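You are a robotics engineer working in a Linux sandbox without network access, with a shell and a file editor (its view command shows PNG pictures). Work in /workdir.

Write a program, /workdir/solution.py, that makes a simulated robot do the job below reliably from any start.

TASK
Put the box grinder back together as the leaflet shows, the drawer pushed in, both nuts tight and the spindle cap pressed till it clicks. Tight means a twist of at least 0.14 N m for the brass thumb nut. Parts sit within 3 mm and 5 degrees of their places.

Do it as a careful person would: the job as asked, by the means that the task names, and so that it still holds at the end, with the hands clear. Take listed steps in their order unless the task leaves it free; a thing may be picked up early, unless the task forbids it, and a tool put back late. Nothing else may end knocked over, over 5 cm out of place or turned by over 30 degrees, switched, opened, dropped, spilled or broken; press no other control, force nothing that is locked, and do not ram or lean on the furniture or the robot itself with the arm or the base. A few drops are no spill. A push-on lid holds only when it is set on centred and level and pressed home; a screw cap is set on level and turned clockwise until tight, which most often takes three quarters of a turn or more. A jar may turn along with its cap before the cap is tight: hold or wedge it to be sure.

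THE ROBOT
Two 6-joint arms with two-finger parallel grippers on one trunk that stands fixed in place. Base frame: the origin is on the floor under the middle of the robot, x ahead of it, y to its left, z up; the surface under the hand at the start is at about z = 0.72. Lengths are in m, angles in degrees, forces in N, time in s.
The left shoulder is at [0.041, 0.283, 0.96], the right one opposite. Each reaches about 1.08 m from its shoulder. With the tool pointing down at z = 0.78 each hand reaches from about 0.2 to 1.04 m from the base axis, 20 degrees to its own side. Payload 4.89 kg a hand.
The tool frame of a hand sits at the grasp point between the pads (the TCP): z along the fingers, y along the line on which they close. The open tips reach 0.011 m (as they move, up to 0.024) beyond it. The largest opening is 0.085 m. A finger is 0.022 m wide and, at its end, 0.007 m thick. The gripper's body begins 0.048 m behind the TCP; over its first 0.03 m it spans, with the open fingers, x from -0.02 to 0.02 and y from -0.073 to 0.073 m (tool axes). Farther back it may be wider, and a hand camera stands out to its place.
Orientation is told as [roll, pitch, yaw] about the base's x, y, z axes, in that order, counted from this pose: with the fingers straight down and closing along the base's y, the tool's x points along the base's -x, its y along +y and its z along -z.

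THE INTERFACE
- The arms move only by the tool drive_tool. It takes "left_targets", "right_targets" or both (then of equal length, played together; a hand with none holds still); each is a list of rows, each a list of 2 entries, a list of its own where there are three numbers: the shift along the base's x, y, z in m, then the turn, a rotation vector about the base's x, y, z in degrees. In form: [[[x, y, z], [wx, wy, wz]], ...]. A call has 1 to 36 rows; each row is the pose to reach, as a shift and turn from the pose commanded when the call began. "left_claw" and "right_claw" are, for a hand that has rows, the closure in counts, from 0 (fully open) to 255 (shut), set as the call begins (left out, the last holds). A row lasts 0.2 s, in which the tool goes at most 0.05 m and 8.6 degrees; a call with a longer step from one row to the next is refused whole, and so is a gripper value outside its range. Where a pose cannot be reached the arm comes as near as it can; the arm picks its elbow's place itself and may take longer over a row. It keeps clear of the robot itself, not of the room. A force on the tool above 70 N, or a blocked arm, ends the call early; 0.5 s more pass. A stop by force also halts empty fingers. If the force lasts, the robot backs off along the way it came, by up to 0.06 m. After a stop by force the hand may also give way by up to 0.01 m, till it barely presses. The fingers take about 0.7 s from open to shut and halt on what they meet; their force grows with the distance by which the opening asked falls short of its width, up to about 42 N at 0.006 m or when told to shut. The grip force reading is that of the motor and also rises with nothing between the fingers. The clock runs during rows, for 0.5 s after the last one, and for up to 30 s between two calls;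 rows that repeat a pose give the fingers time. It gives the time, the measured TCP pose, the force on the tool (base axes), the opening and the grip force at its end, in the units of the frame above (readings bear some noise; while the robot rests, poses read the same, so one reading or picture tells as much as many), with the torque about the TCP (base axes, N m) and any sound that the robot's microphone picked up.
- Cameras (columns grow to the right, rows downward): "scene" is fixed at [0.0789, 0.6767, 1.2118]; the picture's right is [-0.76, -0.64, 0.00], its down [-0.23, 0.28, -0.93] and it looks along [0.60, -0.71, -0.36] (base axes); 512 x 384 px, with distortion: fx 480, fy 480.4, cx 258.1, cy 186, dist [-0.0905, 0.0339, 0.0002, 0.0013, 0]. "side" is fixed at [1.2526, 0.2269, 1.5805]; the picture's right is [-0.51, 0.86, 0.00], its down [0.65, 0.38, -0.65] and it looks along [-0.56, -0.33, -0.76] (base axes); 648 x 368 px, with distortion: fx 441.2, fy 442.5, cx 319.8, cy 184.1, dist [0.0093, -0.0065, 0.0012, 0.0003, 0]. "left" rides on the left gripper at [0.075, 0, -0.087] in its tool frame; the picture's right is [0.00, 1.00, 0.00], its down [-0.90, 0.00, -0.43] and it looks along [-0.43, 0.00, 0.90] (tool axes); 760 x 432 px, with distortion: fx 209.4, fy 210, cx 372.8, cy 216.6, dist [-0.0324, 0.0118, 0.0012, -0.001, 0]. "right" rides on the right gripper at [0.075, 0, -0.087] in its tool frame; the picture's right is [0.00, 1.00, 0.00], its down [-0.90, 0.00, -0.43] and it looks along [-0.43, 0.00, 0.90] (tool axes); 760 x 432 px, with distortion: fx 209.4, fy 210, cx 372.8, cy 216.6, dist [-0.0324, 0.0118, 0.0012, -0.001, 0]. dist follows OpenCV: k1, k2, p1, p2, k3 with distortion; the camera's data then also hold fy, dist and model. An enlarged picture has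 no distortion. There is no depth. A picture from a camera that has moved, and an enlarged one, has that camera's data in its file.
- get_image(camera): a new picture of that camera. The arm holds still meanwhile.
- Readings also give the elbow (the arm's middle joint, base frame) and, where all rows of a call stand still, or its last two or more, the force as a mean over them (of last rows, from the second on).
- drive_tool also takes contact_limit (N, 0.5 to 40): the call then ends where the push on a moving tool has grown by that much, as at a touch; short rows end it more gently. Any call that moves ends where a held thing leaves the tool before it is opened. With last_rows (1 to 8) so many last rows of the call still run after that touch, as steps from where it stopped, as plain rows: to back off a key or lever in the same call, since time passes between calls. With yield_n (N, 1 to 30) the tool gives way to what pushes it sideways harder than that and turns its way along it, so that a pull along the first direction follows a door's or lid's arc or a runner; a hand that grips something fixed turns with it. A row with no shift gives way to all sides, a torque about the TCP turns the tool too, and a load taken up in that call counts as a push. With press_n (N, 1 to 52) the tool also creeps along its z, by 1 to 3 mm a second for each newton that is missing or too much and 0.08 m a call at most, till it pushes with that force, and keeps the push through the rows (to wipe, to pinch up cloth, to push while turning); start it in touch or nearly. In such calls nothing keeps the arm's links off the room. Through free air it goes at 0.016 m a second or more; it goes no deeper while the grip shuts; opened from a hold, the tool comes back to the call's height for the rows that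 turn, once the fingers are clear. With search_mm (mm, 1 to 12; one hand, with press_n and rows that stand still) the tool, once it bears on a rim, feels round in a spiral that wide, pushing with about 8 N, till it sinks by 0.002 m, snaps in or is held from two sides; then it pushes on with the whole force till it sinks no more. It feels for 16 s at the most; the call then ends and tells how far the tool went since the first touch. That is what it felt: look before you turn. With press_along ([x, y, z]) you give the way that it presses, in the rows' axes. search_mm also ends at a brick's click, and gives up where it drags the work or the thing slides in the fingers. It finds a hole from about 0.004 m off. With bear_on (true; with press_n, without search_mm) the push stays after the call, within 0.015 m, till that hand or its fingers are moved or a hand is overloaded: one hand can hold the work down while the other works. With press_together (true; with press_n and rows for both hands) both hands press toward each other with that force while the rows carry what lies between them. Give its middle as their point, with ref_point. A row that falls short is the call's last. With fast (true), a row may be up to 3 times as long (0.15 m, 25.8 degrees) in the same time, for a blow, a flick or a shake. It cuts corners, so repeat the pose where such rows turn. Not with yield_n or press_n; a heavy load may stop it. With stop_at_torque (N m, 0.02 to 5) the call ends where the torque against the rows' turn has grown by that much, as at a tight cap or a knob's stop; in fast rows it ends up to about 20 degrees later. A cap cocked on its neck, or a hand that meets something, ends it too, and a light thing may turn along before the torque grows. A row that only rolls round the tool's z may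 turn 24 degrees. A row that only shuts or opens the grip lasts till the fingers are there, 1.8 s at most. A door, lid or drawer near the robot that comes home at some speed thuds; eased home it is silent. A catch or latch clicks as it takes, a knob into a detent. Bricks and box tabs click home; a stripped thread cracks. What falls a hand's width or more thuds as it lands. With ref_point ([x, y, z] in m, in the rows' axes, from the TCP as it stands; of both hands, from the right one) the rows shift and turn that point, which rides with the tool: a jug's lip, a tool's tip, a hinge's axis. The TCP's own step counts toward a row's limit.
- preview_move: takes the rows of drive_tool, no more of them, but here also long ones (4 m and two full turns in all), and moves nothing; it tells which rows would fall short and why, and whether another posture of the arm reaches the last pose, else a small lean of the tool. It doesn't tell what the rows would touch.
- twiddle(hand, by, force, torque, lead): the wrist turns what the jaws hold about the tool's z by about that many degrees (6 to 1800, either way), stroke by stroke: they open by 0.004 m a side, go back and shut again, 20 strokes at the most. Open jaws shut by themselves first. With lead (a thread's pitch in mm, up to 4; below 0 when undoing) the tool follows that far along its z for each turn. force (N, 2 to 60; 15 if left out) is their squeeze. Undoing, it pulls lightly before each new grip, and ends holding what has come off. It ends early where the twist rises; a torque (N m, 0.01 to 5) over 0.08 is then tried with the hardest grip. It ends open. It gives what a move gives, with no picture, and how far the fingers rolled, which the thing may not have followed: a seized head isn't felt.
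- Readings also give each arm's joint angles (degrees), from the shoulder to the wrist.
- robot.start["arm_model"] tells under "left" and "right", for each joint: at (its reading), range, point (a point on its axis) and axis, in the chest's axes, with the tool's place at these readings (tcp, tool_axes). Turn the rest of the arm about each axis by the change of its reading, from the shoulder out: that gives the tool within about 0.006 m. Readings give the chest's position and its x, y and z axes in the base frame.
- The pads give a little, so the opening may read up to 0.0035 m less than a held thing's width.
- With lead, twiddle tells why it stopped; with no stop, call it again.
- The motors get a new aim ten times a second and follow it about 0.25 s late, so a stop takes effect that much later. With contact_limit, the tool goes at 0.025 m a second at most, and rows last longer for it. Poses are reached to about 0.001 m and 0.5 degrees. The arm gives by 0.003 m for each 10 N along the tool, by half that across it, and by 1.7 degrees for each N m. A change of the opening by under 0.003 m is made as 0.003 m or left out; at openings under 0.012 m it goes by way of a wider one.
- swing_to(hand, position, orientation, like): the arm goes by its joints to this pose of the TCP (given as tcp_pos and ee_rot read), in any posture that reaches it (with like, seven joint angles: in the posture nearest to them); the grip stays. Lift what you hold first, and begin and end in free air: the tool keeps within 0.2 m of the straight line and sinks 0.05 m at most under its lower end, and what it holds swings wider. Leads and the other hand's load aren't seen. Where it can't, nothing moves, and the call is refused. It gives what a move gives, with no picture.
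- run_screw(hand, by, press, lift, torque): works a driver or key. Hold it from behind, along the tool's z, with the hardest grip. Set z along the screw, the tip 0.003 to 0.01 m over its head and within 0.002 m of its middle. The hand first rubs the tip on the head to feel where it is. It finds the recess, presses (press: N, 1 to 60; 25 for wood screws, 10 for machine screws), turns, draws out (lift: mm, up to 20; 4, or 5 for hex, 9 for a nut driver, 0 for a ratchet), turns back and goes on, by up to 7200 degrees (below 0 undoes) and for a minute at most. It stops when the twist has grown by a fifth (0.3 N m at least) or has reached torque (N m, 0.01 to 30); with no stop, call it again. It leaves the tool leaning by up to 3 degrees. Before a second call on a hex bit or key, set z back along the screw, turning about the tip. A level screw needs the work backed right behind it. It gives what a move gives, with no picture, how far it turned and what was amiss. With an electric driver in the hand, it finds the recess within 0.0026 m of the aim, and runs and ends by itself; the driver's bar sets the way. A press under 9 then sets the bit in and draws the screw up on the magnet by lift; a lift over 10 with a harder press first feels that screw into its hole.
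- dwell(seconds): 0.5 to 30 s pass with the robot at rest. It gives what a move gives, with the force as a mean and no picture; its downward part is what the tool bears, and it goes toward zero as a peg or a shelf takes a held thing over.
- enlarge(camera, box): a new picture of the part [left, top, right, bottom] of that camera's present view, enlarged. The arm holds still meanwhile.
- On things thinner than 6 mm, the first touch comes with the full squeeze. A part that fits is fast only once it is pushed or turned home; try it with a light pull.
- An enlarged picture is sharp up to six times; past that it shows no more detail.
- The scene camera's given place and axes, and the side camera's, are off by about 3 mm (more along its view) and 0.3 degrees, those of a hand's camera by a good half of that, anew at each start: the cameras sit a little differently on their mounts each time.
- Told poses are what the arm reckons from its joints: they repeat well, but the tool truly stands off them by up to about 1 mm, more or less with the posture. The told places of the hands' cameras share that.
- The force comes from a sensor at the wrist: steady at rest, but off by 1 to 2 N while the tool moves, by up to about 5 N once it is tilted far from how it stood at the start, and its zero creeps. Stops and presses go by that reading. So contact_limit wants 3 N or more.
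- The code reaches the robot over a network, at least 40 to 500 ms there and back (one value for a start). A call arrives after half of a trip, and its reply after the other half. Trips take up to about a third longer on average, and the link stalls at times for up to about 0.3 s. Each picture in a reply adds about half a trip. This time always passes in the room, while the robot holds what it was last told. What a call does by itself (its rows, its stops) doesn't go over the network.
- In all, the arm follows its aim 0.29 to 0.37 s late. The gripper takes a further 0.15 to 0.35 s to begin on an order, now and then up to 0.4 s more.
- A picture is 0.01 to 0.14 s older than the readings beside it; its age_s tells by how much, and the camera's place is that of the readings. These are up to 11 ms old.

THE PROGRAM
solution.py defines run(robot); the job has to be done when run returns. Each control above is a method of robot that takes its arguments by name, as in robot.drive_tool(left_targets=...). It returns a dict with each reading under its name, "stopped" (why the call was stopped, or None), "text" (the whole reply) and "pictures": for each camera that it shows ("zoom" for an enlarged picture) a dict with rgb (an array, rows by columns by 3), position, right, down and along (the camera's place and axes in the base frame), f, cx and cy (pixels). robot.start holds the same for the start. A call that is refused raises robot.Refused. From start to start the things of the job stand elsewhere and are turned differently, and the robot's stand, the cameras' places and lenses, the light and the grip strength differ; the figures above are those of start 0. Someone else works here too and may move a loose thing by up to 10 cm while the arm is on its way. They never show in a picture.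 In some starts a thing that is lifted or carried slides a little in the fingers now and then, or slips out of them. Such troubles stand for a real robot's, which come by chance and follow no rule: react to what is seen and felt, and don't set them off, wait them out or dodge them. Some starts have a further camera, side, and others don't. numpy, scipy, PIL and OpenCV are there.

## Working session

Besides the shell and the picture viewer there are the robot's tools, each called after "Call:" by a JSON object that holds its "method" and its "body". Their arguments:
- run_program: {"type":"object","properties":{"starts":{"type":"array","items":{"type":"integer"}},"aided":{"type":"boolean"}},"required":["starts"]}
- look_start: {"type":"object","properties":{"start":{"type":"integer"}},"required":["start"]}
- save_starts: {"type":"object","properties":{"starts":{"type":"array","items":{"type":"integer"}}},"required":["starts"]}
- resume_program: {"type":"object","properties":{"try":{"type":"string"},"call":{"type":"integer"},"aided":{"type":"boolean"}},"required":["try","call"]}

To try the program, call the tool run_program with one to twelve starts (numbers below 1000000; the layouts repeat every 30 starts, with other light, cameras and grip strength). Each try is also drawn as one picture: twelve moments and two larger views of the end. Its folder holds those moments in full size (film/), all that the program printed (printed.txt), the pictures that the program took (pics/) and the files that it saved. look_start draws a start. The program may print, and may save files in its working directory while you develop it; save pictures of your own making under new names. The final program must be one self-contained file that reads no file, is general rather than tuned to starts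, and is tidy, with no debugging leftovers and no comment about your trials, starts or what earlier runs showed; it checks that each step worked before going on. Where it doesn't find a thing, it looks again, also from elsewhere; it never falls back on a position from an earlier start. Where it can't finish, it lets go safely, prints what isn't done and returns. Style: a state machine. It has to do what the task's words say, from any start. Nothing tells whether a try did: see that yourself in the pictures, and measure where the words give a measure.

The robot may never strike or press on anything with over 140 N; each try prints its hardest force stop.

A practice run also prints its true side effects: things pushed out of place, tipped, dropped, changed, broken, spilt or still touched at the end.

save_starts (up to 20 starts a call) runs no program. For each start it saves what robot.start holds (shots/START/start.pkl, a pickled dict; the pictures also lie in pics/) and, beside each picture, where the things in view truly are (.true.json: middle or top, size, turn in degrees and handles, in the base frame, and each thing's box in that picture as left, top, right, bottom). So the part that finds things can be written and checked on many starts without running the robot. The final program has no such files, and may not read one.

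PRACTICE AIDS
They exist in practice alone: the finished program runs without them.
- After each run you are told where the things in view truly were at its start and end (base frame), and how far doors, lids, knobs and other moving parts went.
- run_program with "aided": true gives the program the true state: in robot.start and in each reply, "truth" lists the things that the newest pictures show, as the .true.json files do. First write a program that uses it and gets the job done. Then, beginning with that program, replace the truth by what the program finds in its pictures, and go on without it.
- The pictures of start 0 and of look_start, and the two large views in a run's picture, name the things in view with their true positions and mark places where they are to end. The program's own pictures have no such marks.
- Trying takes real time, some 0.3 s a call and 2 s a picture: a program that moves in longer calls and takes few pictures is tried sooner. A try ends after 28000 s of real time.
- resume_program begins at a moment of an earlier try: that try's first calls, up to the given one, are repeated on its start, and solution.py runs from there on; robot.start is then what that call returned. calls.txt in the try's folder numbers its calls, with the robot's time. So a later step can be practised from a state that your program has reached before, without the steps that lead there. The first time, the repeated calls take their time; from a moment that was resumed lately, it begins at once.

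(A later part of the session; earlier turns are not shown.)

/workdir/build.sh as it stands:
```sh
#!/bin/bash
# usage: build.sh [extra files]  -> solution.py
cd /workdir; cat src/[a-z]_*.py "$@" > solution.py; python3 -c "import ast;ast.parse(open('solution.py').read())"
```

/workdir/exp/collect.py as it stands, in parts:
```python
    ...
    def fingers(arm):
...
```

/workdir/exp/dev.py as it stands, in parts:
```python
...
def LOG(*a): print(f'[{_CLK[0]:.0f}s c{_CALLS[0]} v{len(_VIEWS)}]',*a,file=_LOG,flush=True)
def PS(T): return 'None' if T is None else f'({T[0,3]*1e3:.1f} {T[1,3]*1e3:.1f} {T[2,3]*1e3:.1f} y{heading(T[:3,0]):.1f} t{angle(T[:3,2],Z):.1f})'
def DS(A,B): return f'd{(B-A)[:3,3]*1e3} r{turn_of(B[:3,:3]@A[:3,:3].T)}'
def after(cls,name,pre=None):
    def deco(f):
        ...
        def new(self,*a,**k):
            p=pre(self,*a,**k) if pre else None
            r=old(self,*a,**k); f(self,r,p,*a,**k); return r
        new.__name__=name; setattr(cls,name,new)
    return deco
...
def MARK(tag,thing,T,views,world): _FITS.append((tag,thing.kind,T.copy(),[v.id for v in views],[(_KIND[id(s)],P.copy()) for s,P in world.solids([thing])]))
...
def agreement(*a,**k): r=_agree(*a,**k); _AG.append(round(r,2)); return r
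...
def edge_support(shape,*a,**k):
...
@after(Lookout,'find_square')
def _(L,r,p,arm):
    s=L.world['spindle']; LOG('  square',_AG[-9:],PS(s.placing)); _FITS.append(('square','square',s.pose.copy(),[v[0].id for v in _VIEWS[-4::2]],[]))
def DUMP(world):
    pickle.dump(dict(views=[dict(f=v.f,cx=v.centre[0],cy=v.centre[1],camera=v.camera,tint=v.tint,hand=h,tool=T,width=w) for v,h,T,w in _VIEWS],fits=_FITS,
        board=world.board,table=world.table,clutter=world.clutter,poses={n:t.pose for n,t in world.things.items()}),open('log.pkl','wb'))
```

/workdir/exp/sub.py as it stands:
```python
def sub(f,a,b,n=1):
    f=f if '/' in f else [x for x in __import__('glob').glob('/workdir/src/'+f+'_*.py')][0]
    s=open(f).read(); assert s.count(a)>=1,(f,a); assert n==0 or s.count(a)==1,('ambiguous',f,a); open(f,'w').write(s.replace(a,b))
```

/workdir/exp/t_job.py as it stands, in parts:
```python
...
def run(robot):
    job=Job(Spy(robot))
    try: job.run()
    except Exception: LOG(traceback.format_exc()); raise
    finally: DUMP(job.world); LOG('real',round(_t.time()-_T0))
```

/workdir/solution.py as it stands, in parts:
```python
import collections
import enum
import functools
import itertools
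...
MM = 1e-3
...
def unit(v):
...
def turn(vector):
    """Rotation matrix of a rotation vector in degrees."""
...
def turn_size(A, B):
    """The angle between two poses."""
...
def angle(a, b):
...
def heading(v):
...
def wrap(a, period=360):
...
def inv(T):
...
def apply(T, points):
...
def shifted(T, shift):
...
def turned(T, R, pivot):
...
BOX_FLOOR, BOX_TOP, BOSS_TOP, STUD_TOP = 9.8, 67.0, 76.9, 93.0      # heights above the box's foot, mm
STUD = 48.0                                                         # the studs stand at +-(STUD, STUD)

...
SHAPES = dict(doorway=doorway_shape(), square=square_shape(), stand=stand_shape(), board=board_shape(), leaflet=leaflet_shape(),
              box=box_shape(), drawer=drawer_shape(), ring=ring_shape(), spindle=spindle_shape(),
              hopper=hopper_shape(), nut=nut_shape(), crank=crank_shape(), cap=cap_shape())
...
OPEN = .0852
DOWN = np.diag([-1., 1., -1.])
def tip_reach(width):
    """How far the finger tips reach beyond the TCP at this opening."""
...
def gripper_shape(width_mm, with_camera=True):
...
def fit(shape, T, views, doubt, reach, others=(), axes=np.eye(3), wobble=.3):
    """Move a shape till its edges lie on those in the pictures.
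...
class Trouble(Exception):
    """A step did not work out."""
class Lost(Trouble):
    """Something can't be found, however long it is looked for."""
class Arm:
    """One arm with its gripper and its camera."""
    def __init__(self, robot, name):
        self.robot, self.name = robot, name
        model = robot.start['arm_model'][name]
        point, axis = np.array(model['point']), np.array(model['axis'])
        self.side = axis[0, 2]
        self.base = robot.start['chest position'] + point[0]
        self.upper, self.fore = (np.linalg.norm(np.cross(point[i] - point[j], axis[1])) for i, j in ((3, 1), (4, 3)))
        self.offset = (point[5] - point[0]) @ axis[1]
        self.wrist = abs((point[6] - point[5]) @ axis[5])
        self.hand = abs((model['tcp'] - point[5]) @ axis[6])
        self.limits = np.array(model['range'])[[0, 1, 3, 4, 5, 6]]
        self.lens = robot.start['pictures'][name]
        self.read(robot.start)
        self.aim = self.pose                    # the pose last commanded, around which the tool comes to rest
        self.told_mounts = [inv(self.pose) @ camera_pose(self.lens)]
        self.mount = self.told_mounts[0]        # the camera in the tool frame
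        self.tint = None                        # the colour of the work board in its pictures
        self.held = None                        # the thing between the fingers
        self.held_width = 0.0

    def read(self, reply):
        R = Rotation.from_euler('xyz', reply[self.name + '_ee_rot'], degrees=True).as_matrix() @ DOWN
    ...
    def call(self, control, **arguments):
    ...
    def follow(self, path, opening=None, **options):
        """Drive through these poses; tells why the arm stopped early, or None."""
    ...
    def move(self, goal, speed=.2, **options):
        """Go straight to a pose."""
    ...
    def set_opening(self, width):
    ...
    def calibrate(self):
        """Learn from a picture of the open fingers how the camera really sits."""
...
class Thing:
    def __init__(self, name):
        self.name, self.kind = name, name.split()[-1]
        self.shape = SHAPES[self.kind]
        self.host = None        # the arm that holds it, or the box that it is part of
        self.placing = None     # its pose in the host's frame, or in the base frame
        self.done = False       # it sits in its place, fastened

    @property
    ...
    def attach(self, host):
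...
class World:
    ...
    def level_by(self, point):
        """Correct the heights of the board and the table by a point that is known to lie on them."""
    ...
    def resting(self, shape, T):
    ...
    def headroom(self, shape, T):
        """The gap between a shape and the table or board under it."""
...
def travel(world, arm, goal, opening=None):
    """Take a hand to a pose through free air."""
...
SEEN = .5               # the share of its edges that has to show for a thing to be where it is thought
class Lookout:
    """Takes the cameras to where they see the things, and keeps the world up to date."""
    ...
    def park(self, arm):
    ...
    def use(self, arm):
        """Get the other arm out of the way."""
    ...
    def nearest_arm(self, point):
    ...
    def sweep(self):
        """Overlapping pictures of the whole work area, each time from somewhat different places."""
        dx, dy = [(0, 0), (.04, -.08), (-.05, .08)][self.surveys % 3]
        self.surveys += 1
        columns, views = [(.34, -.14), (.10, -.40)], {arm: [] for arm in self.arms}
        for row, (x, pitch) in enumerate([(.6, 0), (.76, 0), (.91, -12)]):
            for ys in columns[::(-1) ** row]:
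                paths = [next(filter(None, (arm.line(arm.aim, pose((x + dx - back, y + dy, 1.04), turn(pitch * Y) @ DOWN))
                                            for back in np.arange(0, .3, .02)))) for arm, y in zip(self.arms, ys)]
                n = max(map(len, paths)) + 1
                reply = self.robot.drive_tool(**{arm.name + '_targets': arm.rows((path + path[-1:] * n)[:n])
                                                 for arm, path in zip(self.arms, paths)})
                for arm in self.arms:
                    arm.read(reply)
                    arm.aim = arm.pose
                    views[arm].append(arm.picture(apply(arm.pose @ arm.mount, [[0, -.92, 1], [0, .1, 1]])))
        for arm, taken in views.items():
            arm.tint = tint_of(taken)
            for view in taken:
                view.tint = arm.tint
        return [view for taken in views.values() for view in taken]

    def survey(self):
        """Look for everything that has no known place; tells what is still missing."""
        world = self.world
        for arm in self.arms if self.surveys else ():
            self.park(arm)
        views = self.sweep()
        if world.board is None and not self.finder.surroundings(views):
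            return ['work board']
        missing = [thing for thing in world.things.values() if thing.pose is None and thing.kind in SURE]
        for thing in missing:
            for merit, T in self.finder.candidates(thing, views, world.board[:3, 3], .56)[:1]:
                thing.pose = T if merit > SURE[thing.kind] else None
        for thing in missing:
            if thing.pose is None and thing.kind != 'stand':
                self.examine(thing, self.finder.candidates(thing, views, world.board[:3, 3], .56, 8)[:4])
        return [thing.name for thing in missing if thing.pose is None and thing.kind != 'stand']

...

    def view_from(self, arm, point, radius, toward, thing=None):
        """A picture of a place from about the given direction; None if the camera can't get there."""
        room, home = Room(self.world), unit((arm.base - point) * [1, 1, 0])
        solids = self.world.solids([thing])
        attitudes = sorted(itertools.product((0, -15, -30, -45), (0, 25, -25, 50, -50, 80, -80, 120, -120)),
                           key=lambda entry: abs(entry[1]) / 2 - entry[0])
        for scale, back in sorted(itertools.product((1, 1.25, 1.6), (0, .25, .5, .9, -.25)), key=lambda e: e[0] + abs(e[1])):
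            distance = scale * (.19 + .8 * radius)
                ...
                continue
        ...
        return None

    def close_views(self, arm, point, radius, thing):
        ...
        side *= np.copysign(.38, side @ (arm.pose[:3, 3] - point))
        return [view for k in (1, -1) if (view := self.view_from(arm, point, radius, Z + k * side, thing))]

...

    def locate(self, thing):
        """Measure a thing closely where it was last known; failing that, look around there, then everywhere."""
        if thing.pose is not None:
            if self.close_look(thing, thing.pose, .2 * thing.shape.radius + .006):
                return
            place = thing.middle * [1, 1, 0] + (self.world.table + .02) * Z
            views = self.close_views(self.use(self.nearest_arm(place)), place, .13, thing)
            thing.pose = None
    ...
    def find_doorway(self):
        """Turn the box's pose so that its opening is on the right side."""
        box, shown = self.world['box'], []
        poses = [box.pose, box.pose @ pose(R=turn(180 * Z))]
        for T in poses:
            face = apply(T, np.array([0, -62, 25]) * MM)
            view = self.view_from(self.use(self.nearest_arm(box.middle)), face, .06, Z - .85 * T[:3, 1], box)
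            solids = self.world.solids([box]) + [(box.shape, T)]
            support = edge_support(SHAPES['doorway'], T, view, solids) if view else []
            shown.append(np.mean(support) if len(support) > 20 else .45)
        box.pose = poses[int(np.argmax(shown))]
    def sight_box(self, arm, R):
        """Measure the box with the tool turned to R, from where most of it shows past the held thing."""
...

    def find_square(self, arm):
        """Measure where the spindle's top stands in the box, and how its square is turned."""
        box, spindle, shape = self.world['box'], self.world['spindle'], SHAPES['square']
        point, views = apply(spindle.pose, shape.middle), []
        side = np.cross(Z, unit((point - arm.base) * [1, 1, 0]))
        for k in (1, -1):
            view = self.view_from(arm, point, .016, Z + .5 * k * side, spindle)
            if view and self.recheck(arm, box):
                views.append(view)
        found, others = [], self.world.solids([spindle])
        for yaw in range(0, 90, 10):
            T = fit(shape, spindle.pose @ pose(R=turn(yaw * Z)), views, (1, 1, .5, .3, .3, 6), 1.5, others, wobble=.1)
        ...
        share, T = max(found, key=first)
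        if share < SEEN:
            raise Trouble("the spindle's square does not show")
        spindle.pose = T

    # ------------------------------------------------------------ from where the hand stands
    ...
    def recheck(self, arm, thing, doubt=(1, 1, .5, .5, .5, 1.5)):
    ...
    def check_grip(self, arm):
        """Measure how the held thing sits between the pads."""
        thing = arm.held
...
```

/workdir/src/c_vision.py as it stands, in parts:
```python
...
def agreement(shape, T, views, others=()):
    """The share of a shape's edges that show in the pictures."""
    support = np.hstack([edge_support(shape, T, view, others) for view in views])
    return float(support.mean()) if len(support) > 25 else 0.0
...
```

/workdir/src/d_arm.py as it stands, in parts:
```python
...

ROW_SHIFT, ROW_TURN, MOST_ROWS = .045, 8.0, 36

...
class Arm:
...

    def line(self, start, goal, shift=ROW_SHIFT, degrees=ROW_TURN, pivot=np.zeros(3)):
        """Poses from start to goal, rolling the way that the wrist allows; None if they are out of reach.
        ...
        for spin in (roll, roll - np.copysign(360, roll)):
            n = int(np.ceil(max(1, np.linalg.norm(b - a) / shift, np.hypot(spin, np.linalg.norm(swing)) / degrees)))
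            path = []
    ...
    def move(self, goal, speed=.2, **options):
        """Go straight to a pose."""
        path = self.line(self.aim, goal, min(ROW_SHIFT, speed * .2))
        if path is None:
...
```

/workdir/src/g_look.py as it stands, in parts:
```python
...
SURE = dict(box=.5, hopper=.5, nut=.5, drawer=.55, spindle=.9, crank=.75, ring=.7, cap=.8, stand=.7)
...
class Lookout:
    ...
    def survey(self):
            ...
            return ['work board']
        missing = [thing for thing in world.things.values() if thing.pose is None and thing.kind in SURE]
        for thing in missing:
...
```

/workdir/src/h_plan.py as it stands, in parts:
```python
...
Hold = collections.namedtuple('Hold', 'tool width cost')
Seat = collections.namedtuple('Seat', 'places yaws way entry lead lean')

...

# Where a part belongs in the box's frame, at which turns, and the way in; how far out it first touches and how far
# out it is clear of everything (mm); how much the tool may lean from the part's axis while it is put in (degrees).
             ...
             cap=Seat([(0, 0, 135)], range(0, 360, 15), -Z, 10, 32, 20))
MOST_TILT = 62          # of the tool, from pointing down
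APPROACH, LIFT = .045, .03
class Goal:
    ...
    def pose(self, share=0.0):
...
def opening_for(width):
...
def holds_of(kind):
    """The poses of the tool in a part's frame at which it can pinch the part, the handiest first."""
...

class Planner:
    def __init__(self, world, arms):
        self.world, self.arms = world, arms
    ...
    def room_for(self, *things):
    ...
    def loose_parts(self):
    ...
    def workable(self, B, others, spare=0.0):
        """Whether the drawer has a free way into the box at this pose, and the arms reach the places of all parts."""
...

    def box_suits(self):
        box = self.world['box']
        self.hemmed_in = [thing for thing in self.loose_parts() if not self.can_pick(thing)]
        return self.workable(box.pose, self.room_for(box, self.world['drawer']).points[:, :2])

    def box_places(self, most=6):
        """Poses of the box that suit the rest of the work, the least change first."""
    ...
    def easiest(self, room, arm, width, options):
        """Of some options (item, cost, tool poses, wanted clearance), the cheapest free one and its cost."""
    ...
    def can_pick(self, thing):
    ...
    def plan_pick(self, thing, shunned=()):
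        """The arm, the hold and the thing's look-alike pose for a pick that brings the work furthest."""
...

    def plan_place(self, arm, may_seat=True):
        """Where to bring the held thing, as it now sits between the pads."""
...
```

```bash
cd /workdir && cat > src/i_job.py <<'EOF'


# ---------------------------------------------------------------- the job

ORDER = ('drawer', 'ring', 'spindle', 'hopper', 'first nut', 'second nut', 'crank', 'cap')
FASTENED = ('drawer', 'nut', 'cap')     # parts that need more than being set in their places
MOST_EFFORTS = 14       # picks and troubles with any one part
PITCH = 1.0             # of the studs' thread, mm
NUT_TORQUE = .25
CAP_FORCE = 48
State = enum.Enum('State', 'SURVEY CHOOSE PICK CARRY SET_DOWN INSERT FASTEN VERIFY INSPECT RECOVER GIVE_UP FINISH END')


class Job:
    """A state machine: each state is a method that returns the next state, or raises Trouble."""

    def __init__(self, robot):
        self.robot, self.world = robot, World()
        self.arms = [Arm(robot, 'left'), Arm(robot, 'right')]
        self.lookout = Lookout(robot, self.world, self.arms)
        self.planner = Planner(self.world, self.arms)
        self.box = self.world['box']
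        self.arm, self.thing, self.goal = self.arms[0], None, None
        self.clear = None       # while the hand is among things, the free pose that it came from
        self.failed = None      # the state in which the last trouble came up
        self.efforts = collections.Counter()
        self.shunned = []       # holds that did not work with the present part
        self.mishaps = 0        # with the present grip

    def run(self):
        state = State.SURVEY
        while state is not State.END:
            try:
                state = getattr(self, state.name.lower())()
            except (Trouble, self.robot.Refused) as trouble:
                print(f'{state.name.lower()}: {trouble}')
                self.efforts[self.thing] += 1
                hopeless = isinstance(trouble, Lost) or self.efforts[self.thing] > MOST_EFFORTS
                last_steps = {State.GIVE_UP: State.FINISH, State.FINISH: State.END}
                self.failed, state = state, last_steps.get(state, State.GIVE_UP if hopeless else State.RECOVER)

    # ------------------------------------------------------------ states

    def survey(self):
        """Find the work board and all the parts."""
        for _ in range(3):
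            missing = self.lookout.survey()
            if not missing:
                self.lookout.locate(self.box)
                self.world.level_by(self.box.pose[:3, 3])
                return State.CHOOSE
        raise Lost('not found: ' + ', '.join(missing))

    def choose(self):
        """Settle on the next part, or on the box if that stands badly, and measure where it is."""
        thing = next((self.world[name] for name in ORDER if not self.world[name].done), None)
        if thing is None:
            return State.INSPECT
        if self.efforts[self.box] < 5 and self.planner.box_should_move():
            thing = self.box
        if thing is not self.thing:
            self.thing, self.shunned = thing, []
        if self.efforts[thing] > MOST_EFFORTS:
            return State.GIVE_UP
        if thing.host is self.box and thing.kind in FASTENED:
            return State.FASTEN
        if thing.kind == 'crank' and thing.host is None:
            self.lookout.find_square()
        if thing.host is None and (thing is not self.box or self.efforts[thing]):
            self.lookout.locate(thing)
        return State.PICK

    def pick(self):
        thing = self.thing
        self.efforts[thing] += 1
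        arm, i, thing.pose = self.planner.plan_pick(thing, self.shunned)
        self.arm, hold = self.lookout.use(arm), holds_of(thing.kind)[i]
        self.approach(thing.pose @ hold.tool @ pose(-APPROACH * Z), opening_for(hold.width))
        if not self.lookout.recheck(arm, thing):
            raise Trouble(f'the {thing.name} is no longer where it was')
        self.shunned.append((arm, i))
        grasp = thing.pose @ hold.tool
        self.go(grasp @ pose(-.025 * Z))
        self.go(grasp, contact_limit=6)
        miss = apply(inv(grasp), arm.pose[:3, 3]) * [1, 0, 1]
        arm.set_opening(0)
        if abs(arm.width - hold.width + .0015) > .003:
            raise Trouble(f'the fingers did not close on the {thing.name}')
        self.shunned.pop()
        lift = .01 if thing is self.box else SEATS[thing.kind].lead * MM if thing.host else LIFT
        arm.held, thing.host, thing.placing = thing, arm, shifted(inv(hold.tool), -miss)
        self.clear, self.mishaps = shifted(arm.aim, lift * Z), 0
        self.go(self.clear, contact_limit=25 if thing is self.box else 8)
        self.clear = None
        return State.CARRY

    def carry(self):
        """Bring the held part to its place on the box if the grip allows that, else to where it can be gripped anew."""
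        arm = self.arm
        self.goal = self.planner.plan_place(arm, self.lookout.check_grip(arm) and self.mishaps < 3)
        if self.goal.host and not self.lookout.sight_box(arm, self.tool_for(self.goal.pose())[:3, :3]):
            self.lookout.locate(self.box)
            raise Trouble('the box was no longer where it had been')
        self.approach(self.tool_for(self.goal.pose(1)))
        return State.INSERT if self.goal.host else State.SET_DOWN

    def set_down(self):
        arm, thing = self.arm, self.thing
        self.lookout.check_grip(arm)
        self.lower(self.world.headroom(thing.shape, thing.pose))
        if thing is self.box and not self.lookout.recheck(arm, thing):
            self.lookout.locate(thing)
        return State.CHOOSE

    def insert(self):
        arm, thing, goal, seat = self.arm, self.thing, self.goal, SEATS[self.thing.kind]
        planned = thing.placing
        self.lookout.recheck(arm, self.box, (.4, .4, .3, .15, .15, .3))
        if not self.lookout.check_grip(arm) or np.abs(apply(planned, thing.shape.hull) - apply(thing.placing, thing.shape.hull)).max() > .002:
            raise Trouble(f'the {thing.name} has slid in the fingers')
        way = self.box.pose[:3, :3] @ seat.way
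        self.clear = self.tool_for(goal.pose(1))
        self.go(self.clear if thing.kind == 'drawer' else self.tool_for(shifted(goal.pose(), -(seat.entry + 4) * MM * way)), speed=.05)
        for force in (8, 12, 18, None):
            end = shifted(goal.pose(), (thing.kind != 'drawer') * MM * way)
            arm.move(self.tool_for(end), speed=.015 if thing.kind == 'drawer' else .007, contact_limit=4)
            LOG('short', thing.name, DS(goal.pose(), thing.pose), arm.force)
            if self.is_in(way):
                break
            if force is None or thing.kind == 'drawer':
                raise Trouble(f'the {thing.name} does not go in')
            self.hold_still(press_n=force, search_mm=3, press_along=way.tolist())
            LOG('short', thing.name, DS(goal.pose(), thing.pose), arm.force)
            if self.is_in(way):
                break
            goal.placing = shifted(goal.placing, apply(inv(self.box.pose), thing.pose[:3, 3]) * [1, 1, 0] - goal.placing[:3, 3] * [1, 1, 0])
        if thing.kind == 'nut':
            return State.FASTEN
        if thing.kind == 'drawer':
            arm.move(shifted(arm.aim, -.0025 * Z), speed=.005, contact_limit=3)
        if thing.kind == 'crank':
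            self.go(self.tool_for(self.box.pose @ pose(goal.placing[:3, 3] + .001 * Z)))
        self.let_go(self.box)
        return State.FASTEN if thing.kind in FASTENED else State.VERIFY

    def fasten(self):
        dict(drawer=self.push_drawer, nut=self.tighten_nut, cap=self.press_cap)[self.thing.kind]()
        return State.VERIFY

    def verify(self):
        """See that the part sits in its place."""
        arm, thing, lookout = self.arm, self.thing, self.lookout
        if not (lookout.recheck(arm, self.box) and lookout.recheck(arm, thing) and sits(thing)) and not lookout.inspect(thing):
            thing.attach(None)
            raise Trouble(f'the {thing.name} does not show on the box')
        LOG('placed', thing.name, PS(thing.placing))
        if not sits(thing) or thing.kind in FASTENED and not thing.fast:
            raise Trouble(f'the {thing.name} is not yet home')
        thing.done = True
        return State.CHOOSE

    def inspect(self):
        """The drawer is the only part that nothing holds: see that it has stayed in."""
        self.thing = drawer = self.world['drawer']
        drawer.done = not self.lookout.inspect(drawer) or sits(drawer)
        return State.FINISH if drawer.done else State.CHOOSE

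    def recover(self):
        """Get the hand free, and go on from how things now stand."""
        thing = self.thing
        self.withdraw()
        if thing is None:
            return State.SURVEY
        if self.arm.held:
            self.mishaps += 1
            return State.CARRY
        if thing.host is None and self.failed is State.INSERT:
            thing.attach(self.box)
        if thing.host is self.box and self.failed in (State.PICK, State.INSERT, State.FASTEN):
            return State.VERIFY
        if thing.host is None and thing.pose is not None:
            thing.pose = self.world.resting(thing.shape, thing.pose)
        return State.CHOOSE

    def give_up(self):
        """Put down whatever is held."""
        arm = self.arm
        self.withdraw()
        if arm.held:
            with contextlib.suppress(Trouble):
                self.approach(self.tool_for(self.planner.plan_place(arm, False).pose(1)))
        if arm.held:
            self.lower(self.world.headroom(arm.held.shape, arm.held.pose))
        return State.FINISH

    def finish(self):
        undone = [name for name in ORDER if not self.world[name].done]
        print('not done: ' + ', '.join(undone) if undone else 'the grinder is together')
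        for arm in self.arms:
            self.lookout.park(arm)
        return State.END

    # ------------------------------------------------------------ fastening

    def push_drawer(self):
        """Push on the knob with the shut fingers."""
        drawer = self.thing
        out = max(0, SEATS['drawer'].places[0][1] - drawer.placing[1, 3] / MM)
        touch = pose(MM * (SEATS['drawer'].places[0] + np.array([0, -KNOB_END - 11, 16])) + tip_reach(0) * Z)
        tool = self.take_up([touch @ pose(R=turn(yaw * Z) @ DOWN) for yaw in (90, 270)], 0, MM * np.array([0, -out - 12, 50]))
        way = self.box.pose[:3, 1] * MM
        self.go(shifted(tool, -(out + 12) * way), contact_limit=5)
        self.go(shifted(tool, -4 * way), contact_limit=5)
        self.arm.move(shifted(tool, 2.5 * way), speed=.005, contact_limit=3)
        LOG('pushed', DS(tool, self.arm.pose), self.arm.force)
        drawer.placing, drawer.fast = pose(np.array(SEATS['drawer'].places[0]) * MM), True
        self.go(shifted(tool, -10 * way))
        self.leave(shifted(tool, .07 * Z - 10 * way))
        self.arm.set_opening(OPEN)

    def tighten_nut(self):
        nut, hold = self.thing, holds_of('nut')[0]
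        if not self.arm.held:
            tools = [pose(nut.placing[:3, 3], turn(yaw * Z)) @ hold.tool for yaw in range(0, 360, 15)]
            self.go(self.take_up(tools, opening_for(hold.width), APPROACH * Z), contact_limit=5)
        arm, place = self.arm, nut.pose[:3, 3]
        nut.attach(self.box)
        arm.held = None
        for _ in range(3):
            reply = arm.call('twiddle', hand=arm.name, by=1080, force=20, torque=NUT_TORQUE, lead=PITCH)
            nut.fast = 'rose to the torque' in reply['text']
            if nut.fast:
                break
        nut.placing = pose(min(np.array(SEATS['nut'].places) * MM, key=lambda p: np.linalg.norm(apply(self.box.pose, p) - place)))
        self.leave(arm.aim @ pose(-APPROACH * Z))

    def press_cap(self):
        """Press on its top with the shut fingers."""
        cap = self.thing
        top = cap.placing[:3, 3] + CAP_HEIGHT * MM * Z + tip_reach(0) * Z
        tool = self.take_up([pose(top, turn(yaw * Z) @ DOWN) for yaw in range(0, 360, 15)], 0, .03 * Z)
        self.arm.move(tool, contact_limit=4)
        self.hold_still(15, press_n=CAP_FORCE)
        LOG('pressed', DS(tool, self.arm.pose), self.arm.force)
        cap.fast = cap.fast or 'click' in self.arm.reply['text']
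        cap.placing = shifted(cap.placing, (SEATS['cap'].places[0][2] * MM - cap.placing[2, 3]) * Z)
        self.leave(shifted(self.arm.aim, APPROACH * Z))
        self.arm.set_opening(OPEN)

    # ------------------------------------------------------------ small moves

    def tool_for(self, T):
        """The tool pose that has the held thing at T."""
        return T @ inv(self.arm.held.placing)

    def is_in(self, way):
        """Whether the held part has gone far enough into its seat to be let go."""
        return (self.goal.pose() - self.thing.pose)[:3, 3] @ way < SEATS[self.thing.kind].short * MM

    def go(self, T, **options):
        stopped = self.arm.move(T, **options)
        if stopped:
            raise Trouble(f'the {self.arm.name} arm was stopped: {stopped}')

    def hold_still(self, rows=2, **options):
        return self.arm.follow([self.arm.aim] * rows, **options)

    def approach(self, T, opening=None):
        travel(self.world, self.arm, T, opening)
        self.clear = T

    def leave(self, T):
        self.go(T, speed=.08)
        self.clear = None

    def take_up(self, tools, opening, away):
        """Bring a hand near the handiest of some tool poses on the box, and return that pose; all in the box's frame."""
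        arm, tool = self.planner.plan_reach(self.arm, self.thing, tools, opening, away)
        self.arm = self.lookout.use(arm)
        self.approach(self.box.pose @ shifted(tool, away), opening)
        return self.box.pose @ tool

    def let_go(self, host):
        arm = self.arm
        arm.held.attach(host)
        arm.held = None
        arm.set_opening(opening_for(arm.width))
        self.leave(arm.aim @ pose(-APPROACH * Z))

    def lower(self, height):
        """Set the held thing down on what lies about this far below it."""
        arm, thing, start = self.arm, self.arm.held, self.arm.aim
        height = min(height, self.world.headroom(gripper_shape(round(arm.width / MM)), start) - .002)
        if height < .005 or not arm.move(shifted(start, (.004 - height) * Z), contact_limit=4):
            arm.move(shifted(start, -(height + .002) * Z), speed=.005, contact_limit=3)
        self.let_go(None)
        thing.pose = self.world.resting(thing.shape, thing.pose)

    def withdraw(self):
        """Take the hand straight back to where it was last free. A part that sticks is left where it is."""
        arm, clear = self.arm, self.clear
        self.clear = None
        if arm.held and clear is not None and arm.move(clear, contact_limit=25 if arm.held is self.box else 8):
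            near_box = np.linalg.norm((arm.held.middle - self.box.middle)[:2]) < .1 and arm.held is not self.box
            self.let_go(self.box if near_box else None)
        elif not arm.held and clear is not None:
            arm.set_opening(opening_for(arm.width))
            arm.move(clear, contact_limit=8)
        if not arm.held:
            arm.set_opening(OPEN)


def run(robot):
    Job(robot).run()
EOF
python3 - <<'EOF'
exec(open('exp/sub.py').read())
sub('a','import collections\n','import collections\nimport contextlib\n')
sub('b',"STUD = 48.0 ","KNOB_END, CAP_HEIGHT = 57.8, 16.2                                   # from the drawer's and the cap's origin, mm\nSTUD = 48.0 ")
sub('d',"        self.held_width = 0.0\n","")
sub('d',"""        self.aim = self.pose
        return self.reply

    # ---""","""        self.aim = self.pose
        if self.held and self.width < .002:
            thing, self.held = self.held, None
            thing.attach(None)
            raise Trouble(f'the {thing.name} has slipped out of the fingers')
        return self.reply

    # ---""")
sub('e',"        self.done = False       # it sits in its place, fastened\n","        self.fast = False       # it has been pushed, turned or pressed home\n        self.done = False       # it has been seen to sit in its place\n")
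sub('g',"""        for arm in self.arms if self.surveys else ():
            self.park(arm)
""","""        for arm in self.arms:
            if self.surveys:
                self.park(arm)
            else:
                arm.calibrate()
""")
sub('g','''    def locate(self, thing):
        """Measure a thing closely''','''    def locate(self, thing):
        self.hunt(thing)
        if thing.kind == 'box':
            self.find_doorway()

    def hunt(self, thing):
        """Measure a thing closely''')
sub('g','''        box, shown = self.world['box'], []
        poses = [box.pose, box.pose @ pose(R=turn(180 * Z))]
        for T in poses:
            face = apply(T, np.array([0, -62, 25]) * MM)
            view = self.view_from(self.use(self.nearest_arm(box.middle)), face, .06, Z - .85 * T[:3, 1], box)
            solids = self.world.solids([box]) + [(box.shape, T)]
            support = edge_support(SHAPES['doorway'], T, view, solids) if view else []
''','''        box, drawer, shown = self.world['box'], self.world['drawer'], []
        poses = [box.pose, box.pose @ pose(R=turn(180 * Z))]
        for T in poses:
            box.pose, face = T, apply(T, np.array([0, -82 if drawer.host is box else -62, 25]) * MM)
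            view = self.view_from(self.use(self.nearest_arm(box.middle)), face, .06, Z - .85 * T[:3, 1], [box, drawer])
            sign, others = ((drawer.shape, drawer.pose), [drawer]) if drawer.host is box else ((SHAPES['doorway'], T), [])
            support = edge_support(*sign, view, self.world.solids(others)) if view else []
''')
sub('g',"def view_from(self, arm, point, radius, toward, thing=None):","def view_from(self, arm, point, radius, toward, things):")
sub('g',"solids = self.world.solids([thing])\n        attitudes","solids = self.world.solids(things)\n        attitudes")
sub('g',"Z + k * side, thing))]","Z + k * side, [thing]))]")
sub('g','''    def find_square(self, arm):
        """Measure where the spindle's top stands in the box, and how its square is turned."""
        box, spindle, shape = self.world['box'], self.world['spindle'], SHAPES['square']
        point, views = apply(spindle.pose, shape.middle), []
        side = np.cross(Z, unit((point - arm.base) * [1, 1, 0]))
        for k in (1, -1):
            view = self.view_from(arm, point, .016, Z + .5 * k * side, spindle)
            if view and self.recheck(arm, box):
                views.append(view)
        found, others = [], self.world.solids([spindle])
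''','''    def views_on_box(self, thing, spot, radius, toward):
        """Two pictures of a spot of a part on the box, from either side of a direction. The box is measured on the way."""
        box, arm, views = self.world['box'], self.use(self.nearest_arm(thing.middle)), []
        for _ in range(2):
            ahead = box.pose[:3, :3] @ toward
            side = np.cross(Z, unit((ahead if toward[:2].any() else thing.middle - arm.base) * [1, 1, 0]))
            for k in (1, -1):
                view = self.view_from(arm, apply(thing.pose, spot), radius, ahead + .5 * k * side, [thing])
                if view and self.recheck(arm, box):
                    views.append(view)
            if views:
                break
            self.locate(box)
        return views

    def inspect(self, thing):
        """Measure a part that is somewhere on its way into its seat; tells whether it shows there."""
        seat, shape = SEATS[thing.kind], thing.shape
        spot, toward = (np.array([0, -.04, .025]), Z - .85 * Y) if thing.kind == 'drawer' else (shape.middle, Z)
        views, others = self.views_on_box(thing, spot, shape.radius + .015, toward), self.world.solids([thing])
        home = shifted(thing.placing, seat.way * ((np.array(seat.places[0]) * MM - thing.placing[:3, 3]) @ seat.way))
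        found = []
        for out in range(0, seat.entry + 3, 3):
            T = fit(shape, self.world['box'].pose @ shifted(home, -out * MM * seat.way), views, (2, 2, 2, 2, 2, 3), 3, others, wobble=.1)
            found.append((agreement(shape, T, views, others), T))
        share, T = max(found, key=first)
        if share >= SEEN:
            thing.pose = T
        return share >= SEEN

    def find_square(self):
        """Measure where the spindle's top stands in the box, and how its square is turned."""
        spindle, shape = self.world['spindle'], SHAPES['square']
        views = self.views_on_box(spindle, shape.middle, .016, Z)
        found, others = [], self.world.solids([spindle])
''')
sub('g','"""Measure how the held thing sits between the pads."""','"""Measure how the held thing sits between the pads; tells whether it shows there."""')
sub('g','''        if share < SEEN:
            raise Trouble(f'the {thing.name} does not sit in the fingers as it should')
        thing.pose = T
''','''        if share >= SEEN:
            thing.pose = T
        return share >= SEEN
''')
sub('h',"'places yaws way entry lead lean'","'places yaws way entry lead short lean'")
s=open('src/h_plan.py').read()
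a=s.index("# Where a part belongs"); b=s.index("MOST_TILT")
s=s[:a]+'''# Where a part belongs in the box's frame, at which turns, and the way in; how far out it first touches, how far out
# it is clear of everything, and how far out it may be let go (mm); how much the tool may lean from its axis (degrees).
SEATS = dict(drawer=Seat([(0, -21.5, BOX_FLOOR)], (0,), Y, 97, 116, 12, 25),
             ring=Seat([(0, 0, BOX_TOP)], (0, 180), -Z, 10, 36, 1.3, 20),
             spindle=Seat([(0, 0, 58)], range(0, 360, 15), -Z, 20, 45, 1.5, 62),
             hopper=Seat([(0, 0, 77.3)], (45, 225), -Z, 36, 82, 1.3, 20),
             nut=Seat([(STUD, STUD, 80.3), (-STUD, -STUD, 80.3)], range(0, 360, 15), -Z, 13, 50, 8, 4),
             crank=Seat([(0, 0, 121.5)], (0,), -Z, 25, 42, 1.3, 20),
             cap=Seat([(0, 0, 135.5)], range(0, 360, 15), -Z, 10, 32, 5, 20))
'''+s[b:]
open('src/h_plan.py','w').write(s)
sub('h','''class Planner:
''','''def sits(thing):
    """Whether a part on the box is in its place."""
    seat, T = SEATS[thing.kind], thing.placing
    yaw = min(abs(wrap(heading(T[:3, 0]) - yaw)) for yaw in seat.yaws) if len(seat.yaws) <= 2 else 0
    return np.linalg.norm(T[:3, 3] / MM - seat.places, axis=1).min() < 2.3 and max(yaw, angle(T[:3, 2], Z)) < 4


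class Planner:
''')
sub('h','''    def box_suits(self):
        box = self.world['box']
        self.hemmed_in = [thing for thing in self.loose_parts() if not self.can_pick(thing)]
        return self.workable(box.pose, self.room_for(box, self.world['drawer']).points[:, :2])
''','''    def box_should_move(self):
        """Whether the box stands badly for the rest of the work, can still be taken by its collar, and has a better place."""
        box = self.world['box']
        if self.world['spindle'].host is box:
            return False
        self.hemmed_in = [thing for thing in self.loose_parts() if not self.can_pick(thing)]
        return not self.workable(box.pose, self.room_for(box, self.world['drawer']).points[:, :2]) and bool(self.box_places())
''')
sub('h',"def plan_place(self, arm, may_seat=True):","def plan_place(self, arm, may_seat):")
s=open('src/h_plan.py').read()
s+='''
    def plan_reach(self, near_arm, thing, tools, width, away):
        """The arm, and which of some tool poses in the box's frame, with which to work on a part there."""
        room, B = self.room_for(thing), self.world['box'].pose
        for arm in sorted(self.arms, key=lambda arm: arm is not near_arm):
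            options = [(tool, turn_size(B @ tool, arm.pose) / 90, [B @ tool, B @ shifted(tool, away)], 0) for tool in tools]
            tool = self.easiest(room, arm, max(0, width - .012), options)[1]
            if tool is not None:
                return arm, tool
        raise Trouble(f'there is no way to get at the {thing.name}')
'''
open('src/h_plan.py','w').write(s)
sub('exp/dev.py',"""def _(L,r,p,arm):
    s=L.world['spindle']""","""def _(L,r,p):
    s=L.world['spindle']""")
sub('exp/dev.py',"def DUMP","""@after(Lookout,'inspect')
def _(L,r,p,thing): LOG('  inspect',thing.name,r,_AG[-8:],PS(thing.placing)); MARK('inspect',thing,thing.pose,[v[0] for v in _VIEWS[-4::2]],L.world)
def DUMP""")
EOF
grep -n "box_suits\|held_width" -r src exp/*.py; ./build.sh exp/dev.py exp/t_job.py; python3 -m pyflakes solution.py 2>&1 | head
```

```text
exp/pl.py:8:    arms=[Arm(r,'left'),Arm(r,'right')]; P=Planner(W,arms); print('==',run,'box',PS(W['box'].pose),'suits',P.box_suits())
exp/pl.py:9:    for name in (['box'] if not P.box_suits() else [])+['drawer','ring','spindle','hopper','first nut','second nut','crank','cap']:
python3.13: No module named pyflakes
```

```bash
cd /workdir && python3 - <<'EOF'
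exec(open('exp/sub.py').read())
sub('h',"Y, 97, 116, 12, 25)","Y, 97, 116, 3, 25)")
sub('d',"path = self.line(self.aim, goal, min(ROW_SHIFT, speed * .2))","path = self.line(self.aim, goal, min(ROW_SHIFT, speed * .2), self.held.placing[:3, 3] if self.held else np.zeros(3))")
sub('d',"shift=ROW_SHIFT, degrees=ROW_TURN, pivot=np.zeros(3))","shift=ROW_SHIFT, pivot=np.zeros(3))")
sub('d',"np.linalg.norm(swing)) / degrees)))","np.linalg.norm(swing)) / ROW_TURN)))")
sub('d',"ROW_SHIFT, ROW_TURN, MOST_ROWS = .045, 8.0, 36","ROW_SHIFT, ROW_TURN, MOST_ROWS = .04, 8.0, 36")
sub('i',"self.go(self.tool_for(self.box.pose @ pose(goal.placing[:3, 3] + .001 * Z)))","self.go(self.tool_for(pose(thing.pose[:3, 3] - .0005 * way, self.box.pose[:3, :3])))")
sub('i',"""        if not (lookout.recheck(arm, self.box) and lookout.recheck(arm, thing) and sits(thing)) and not lookout.inspect(thing):
""","""        plain = thing.kind not in FASTENED and lookout.recheck(arm, self.box) and lookout.recheck(arm, thing) and sits(thing)
        if not plain and not lookout.inspect(thing):
""")
sub('c',"support = np.hstack([edge_support(shape, T, view, others) for view in views])","support = np.hstack([[]] + [edge_support(shape, T, view, others) for view in views])")
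sub('g',"if thing.pose is None and thing.kind in SURE]","if thing.placing is None and thing.kind in SURE]")
sub('exp/pl.py','P.box_suits()','(not P.box_should_move())',0)
sub('exp/dev.py',"""            return r
        return f""","""            tr=r.get('truth') or []
            if isinstance(tr,dict): tr=tr.get('things',[])
            for t in tr:
                c=np.array(t.get('centre',t.get('top',(0,0,0)))); L=_TRUE.setdefault(t['name'],[])
                if not any(np.linalg.norm(c-p)<.0035 for p in L[-3 if 'nut' in t['name'] else -1:]):
                    held=[a.held.kind for a in _ARMS if a.held]
                    if L and not any(h in t['name'] for h in held) and 'box' not in held: LOG('      TRUE',t['name'],(c*1e3).round(),t.get('yaw'),t.get('tilt'))
                    L.append(c)
            return r
        return f
_TRUE={}; _ARMS=[]""")
sub('exp/t_job.py',"    try: job.run()","    _ARMS.extend(job.arms)\n    try: job.run()")
EOF
./build.sh exp/dev.py exp/t_job.py; sed -n 1,30p exp/pl.py; cat tab.txt | head -5 | cut -c1-250
```

```text
# offline planner test on dumped worlds
import sys,time; runs=sys.argv[1:]; exec(open('/workdir/exp/ov.py').read().split("if __name__")[0])
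def PS(T): return f'({T[0,3]*1e3:.0f} {T[1,3]*1e3:.0f} {T[2,3]*1e3:.1f} y{heading(T[:3,0]):.0f} t{angle(T[:3,2],Z):.0f})'
class R: pass
for run in runs:
    L,V=load(run); W=world_of(L); r=R(); r.start=pickle.load(open(f'/workdir/shots/{int(run.split("start")[1])%30}/start.pkl','rb'))
    if run.endswith('55'): W['box'].pose=W['box'].pose@pose(R=turn(180*Z))
    arms=[Arm(r,'left'),Arm(r,'right')]; P=Planner(W,arms); print('==',run,'box',PS(W['box'].pose),'suits',(not P.box_should_move()))
    for name in (['box'] if not (not P.box_should_move()) else [])+['drawer','ring','spindle','hopper','first nut','second nut','crank','cap']:
        t=W[name]
        for k in range(4):
            t0=time.time()
            try:
                arm,i,T=P.plan_pick(t); h=holds_of(t.kind)[i]; t.pose=T; arm.pose=T@h.tool; arm.width=h.width; tp=angle(arm.pose[:3,2],-Z); t.attach(arm); arm.held=t
                g=P.plan_place(arm)
            except Trouble as e: print('   !!',e); break
            arm.pose=g.pose()@h.tool
            print(f'{name:10s} {PS(T):32s} {arm.name:5s} hold {i:3d} c{h.cost:.1f} lean {angle(h.tool[:3,2],-Z):.0f} tilt {tp:.0f}->{angle(arm.pose[:3,2],-Z):.0f}','seat' if g.host else 'rest',PS(g.placing),f'c{g.cost:.1f} {time.time()-t0:.1f}s')
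            t.attach(g.host); arm.held=None
            if name=='drawer' and g.host: t.placing=pose(np.array(SEATS['drawer'].places[0])*MM)
            if g.host or name=='box': t.done=name!='box'; break
            t.pose=W.resting(t.shape,t.pose)
== 0 [0.5929, 0.2095, 1.0252] [0.6623, -0.2488, 1.0388] [0.0002, 0.0, 0.9601] ['scene', 'right', 'left', 'side'] [0.0789 0.6767 1.2118]
   brass thumb nut [0.672, -0.263, 0.736] [0.022, 0.022, 0.014] -78.0 0 [0.729, 0.743] 
   brass thumb nut [0.677, -0.199, 0.736] [0.022, 0.022, 0.014] 132.0 0 [0.729, 0.743] 
   burr ring [0.555, 0.205, 0.735] [0.052, 0.04, 0.02] -66.0 16 [0.717, 0.753] 
   burr spindle [0.878, -0.105, 0.764] [0.024, 0.024, 0.087] 61.0 0 [0.72, 0.807] 
```

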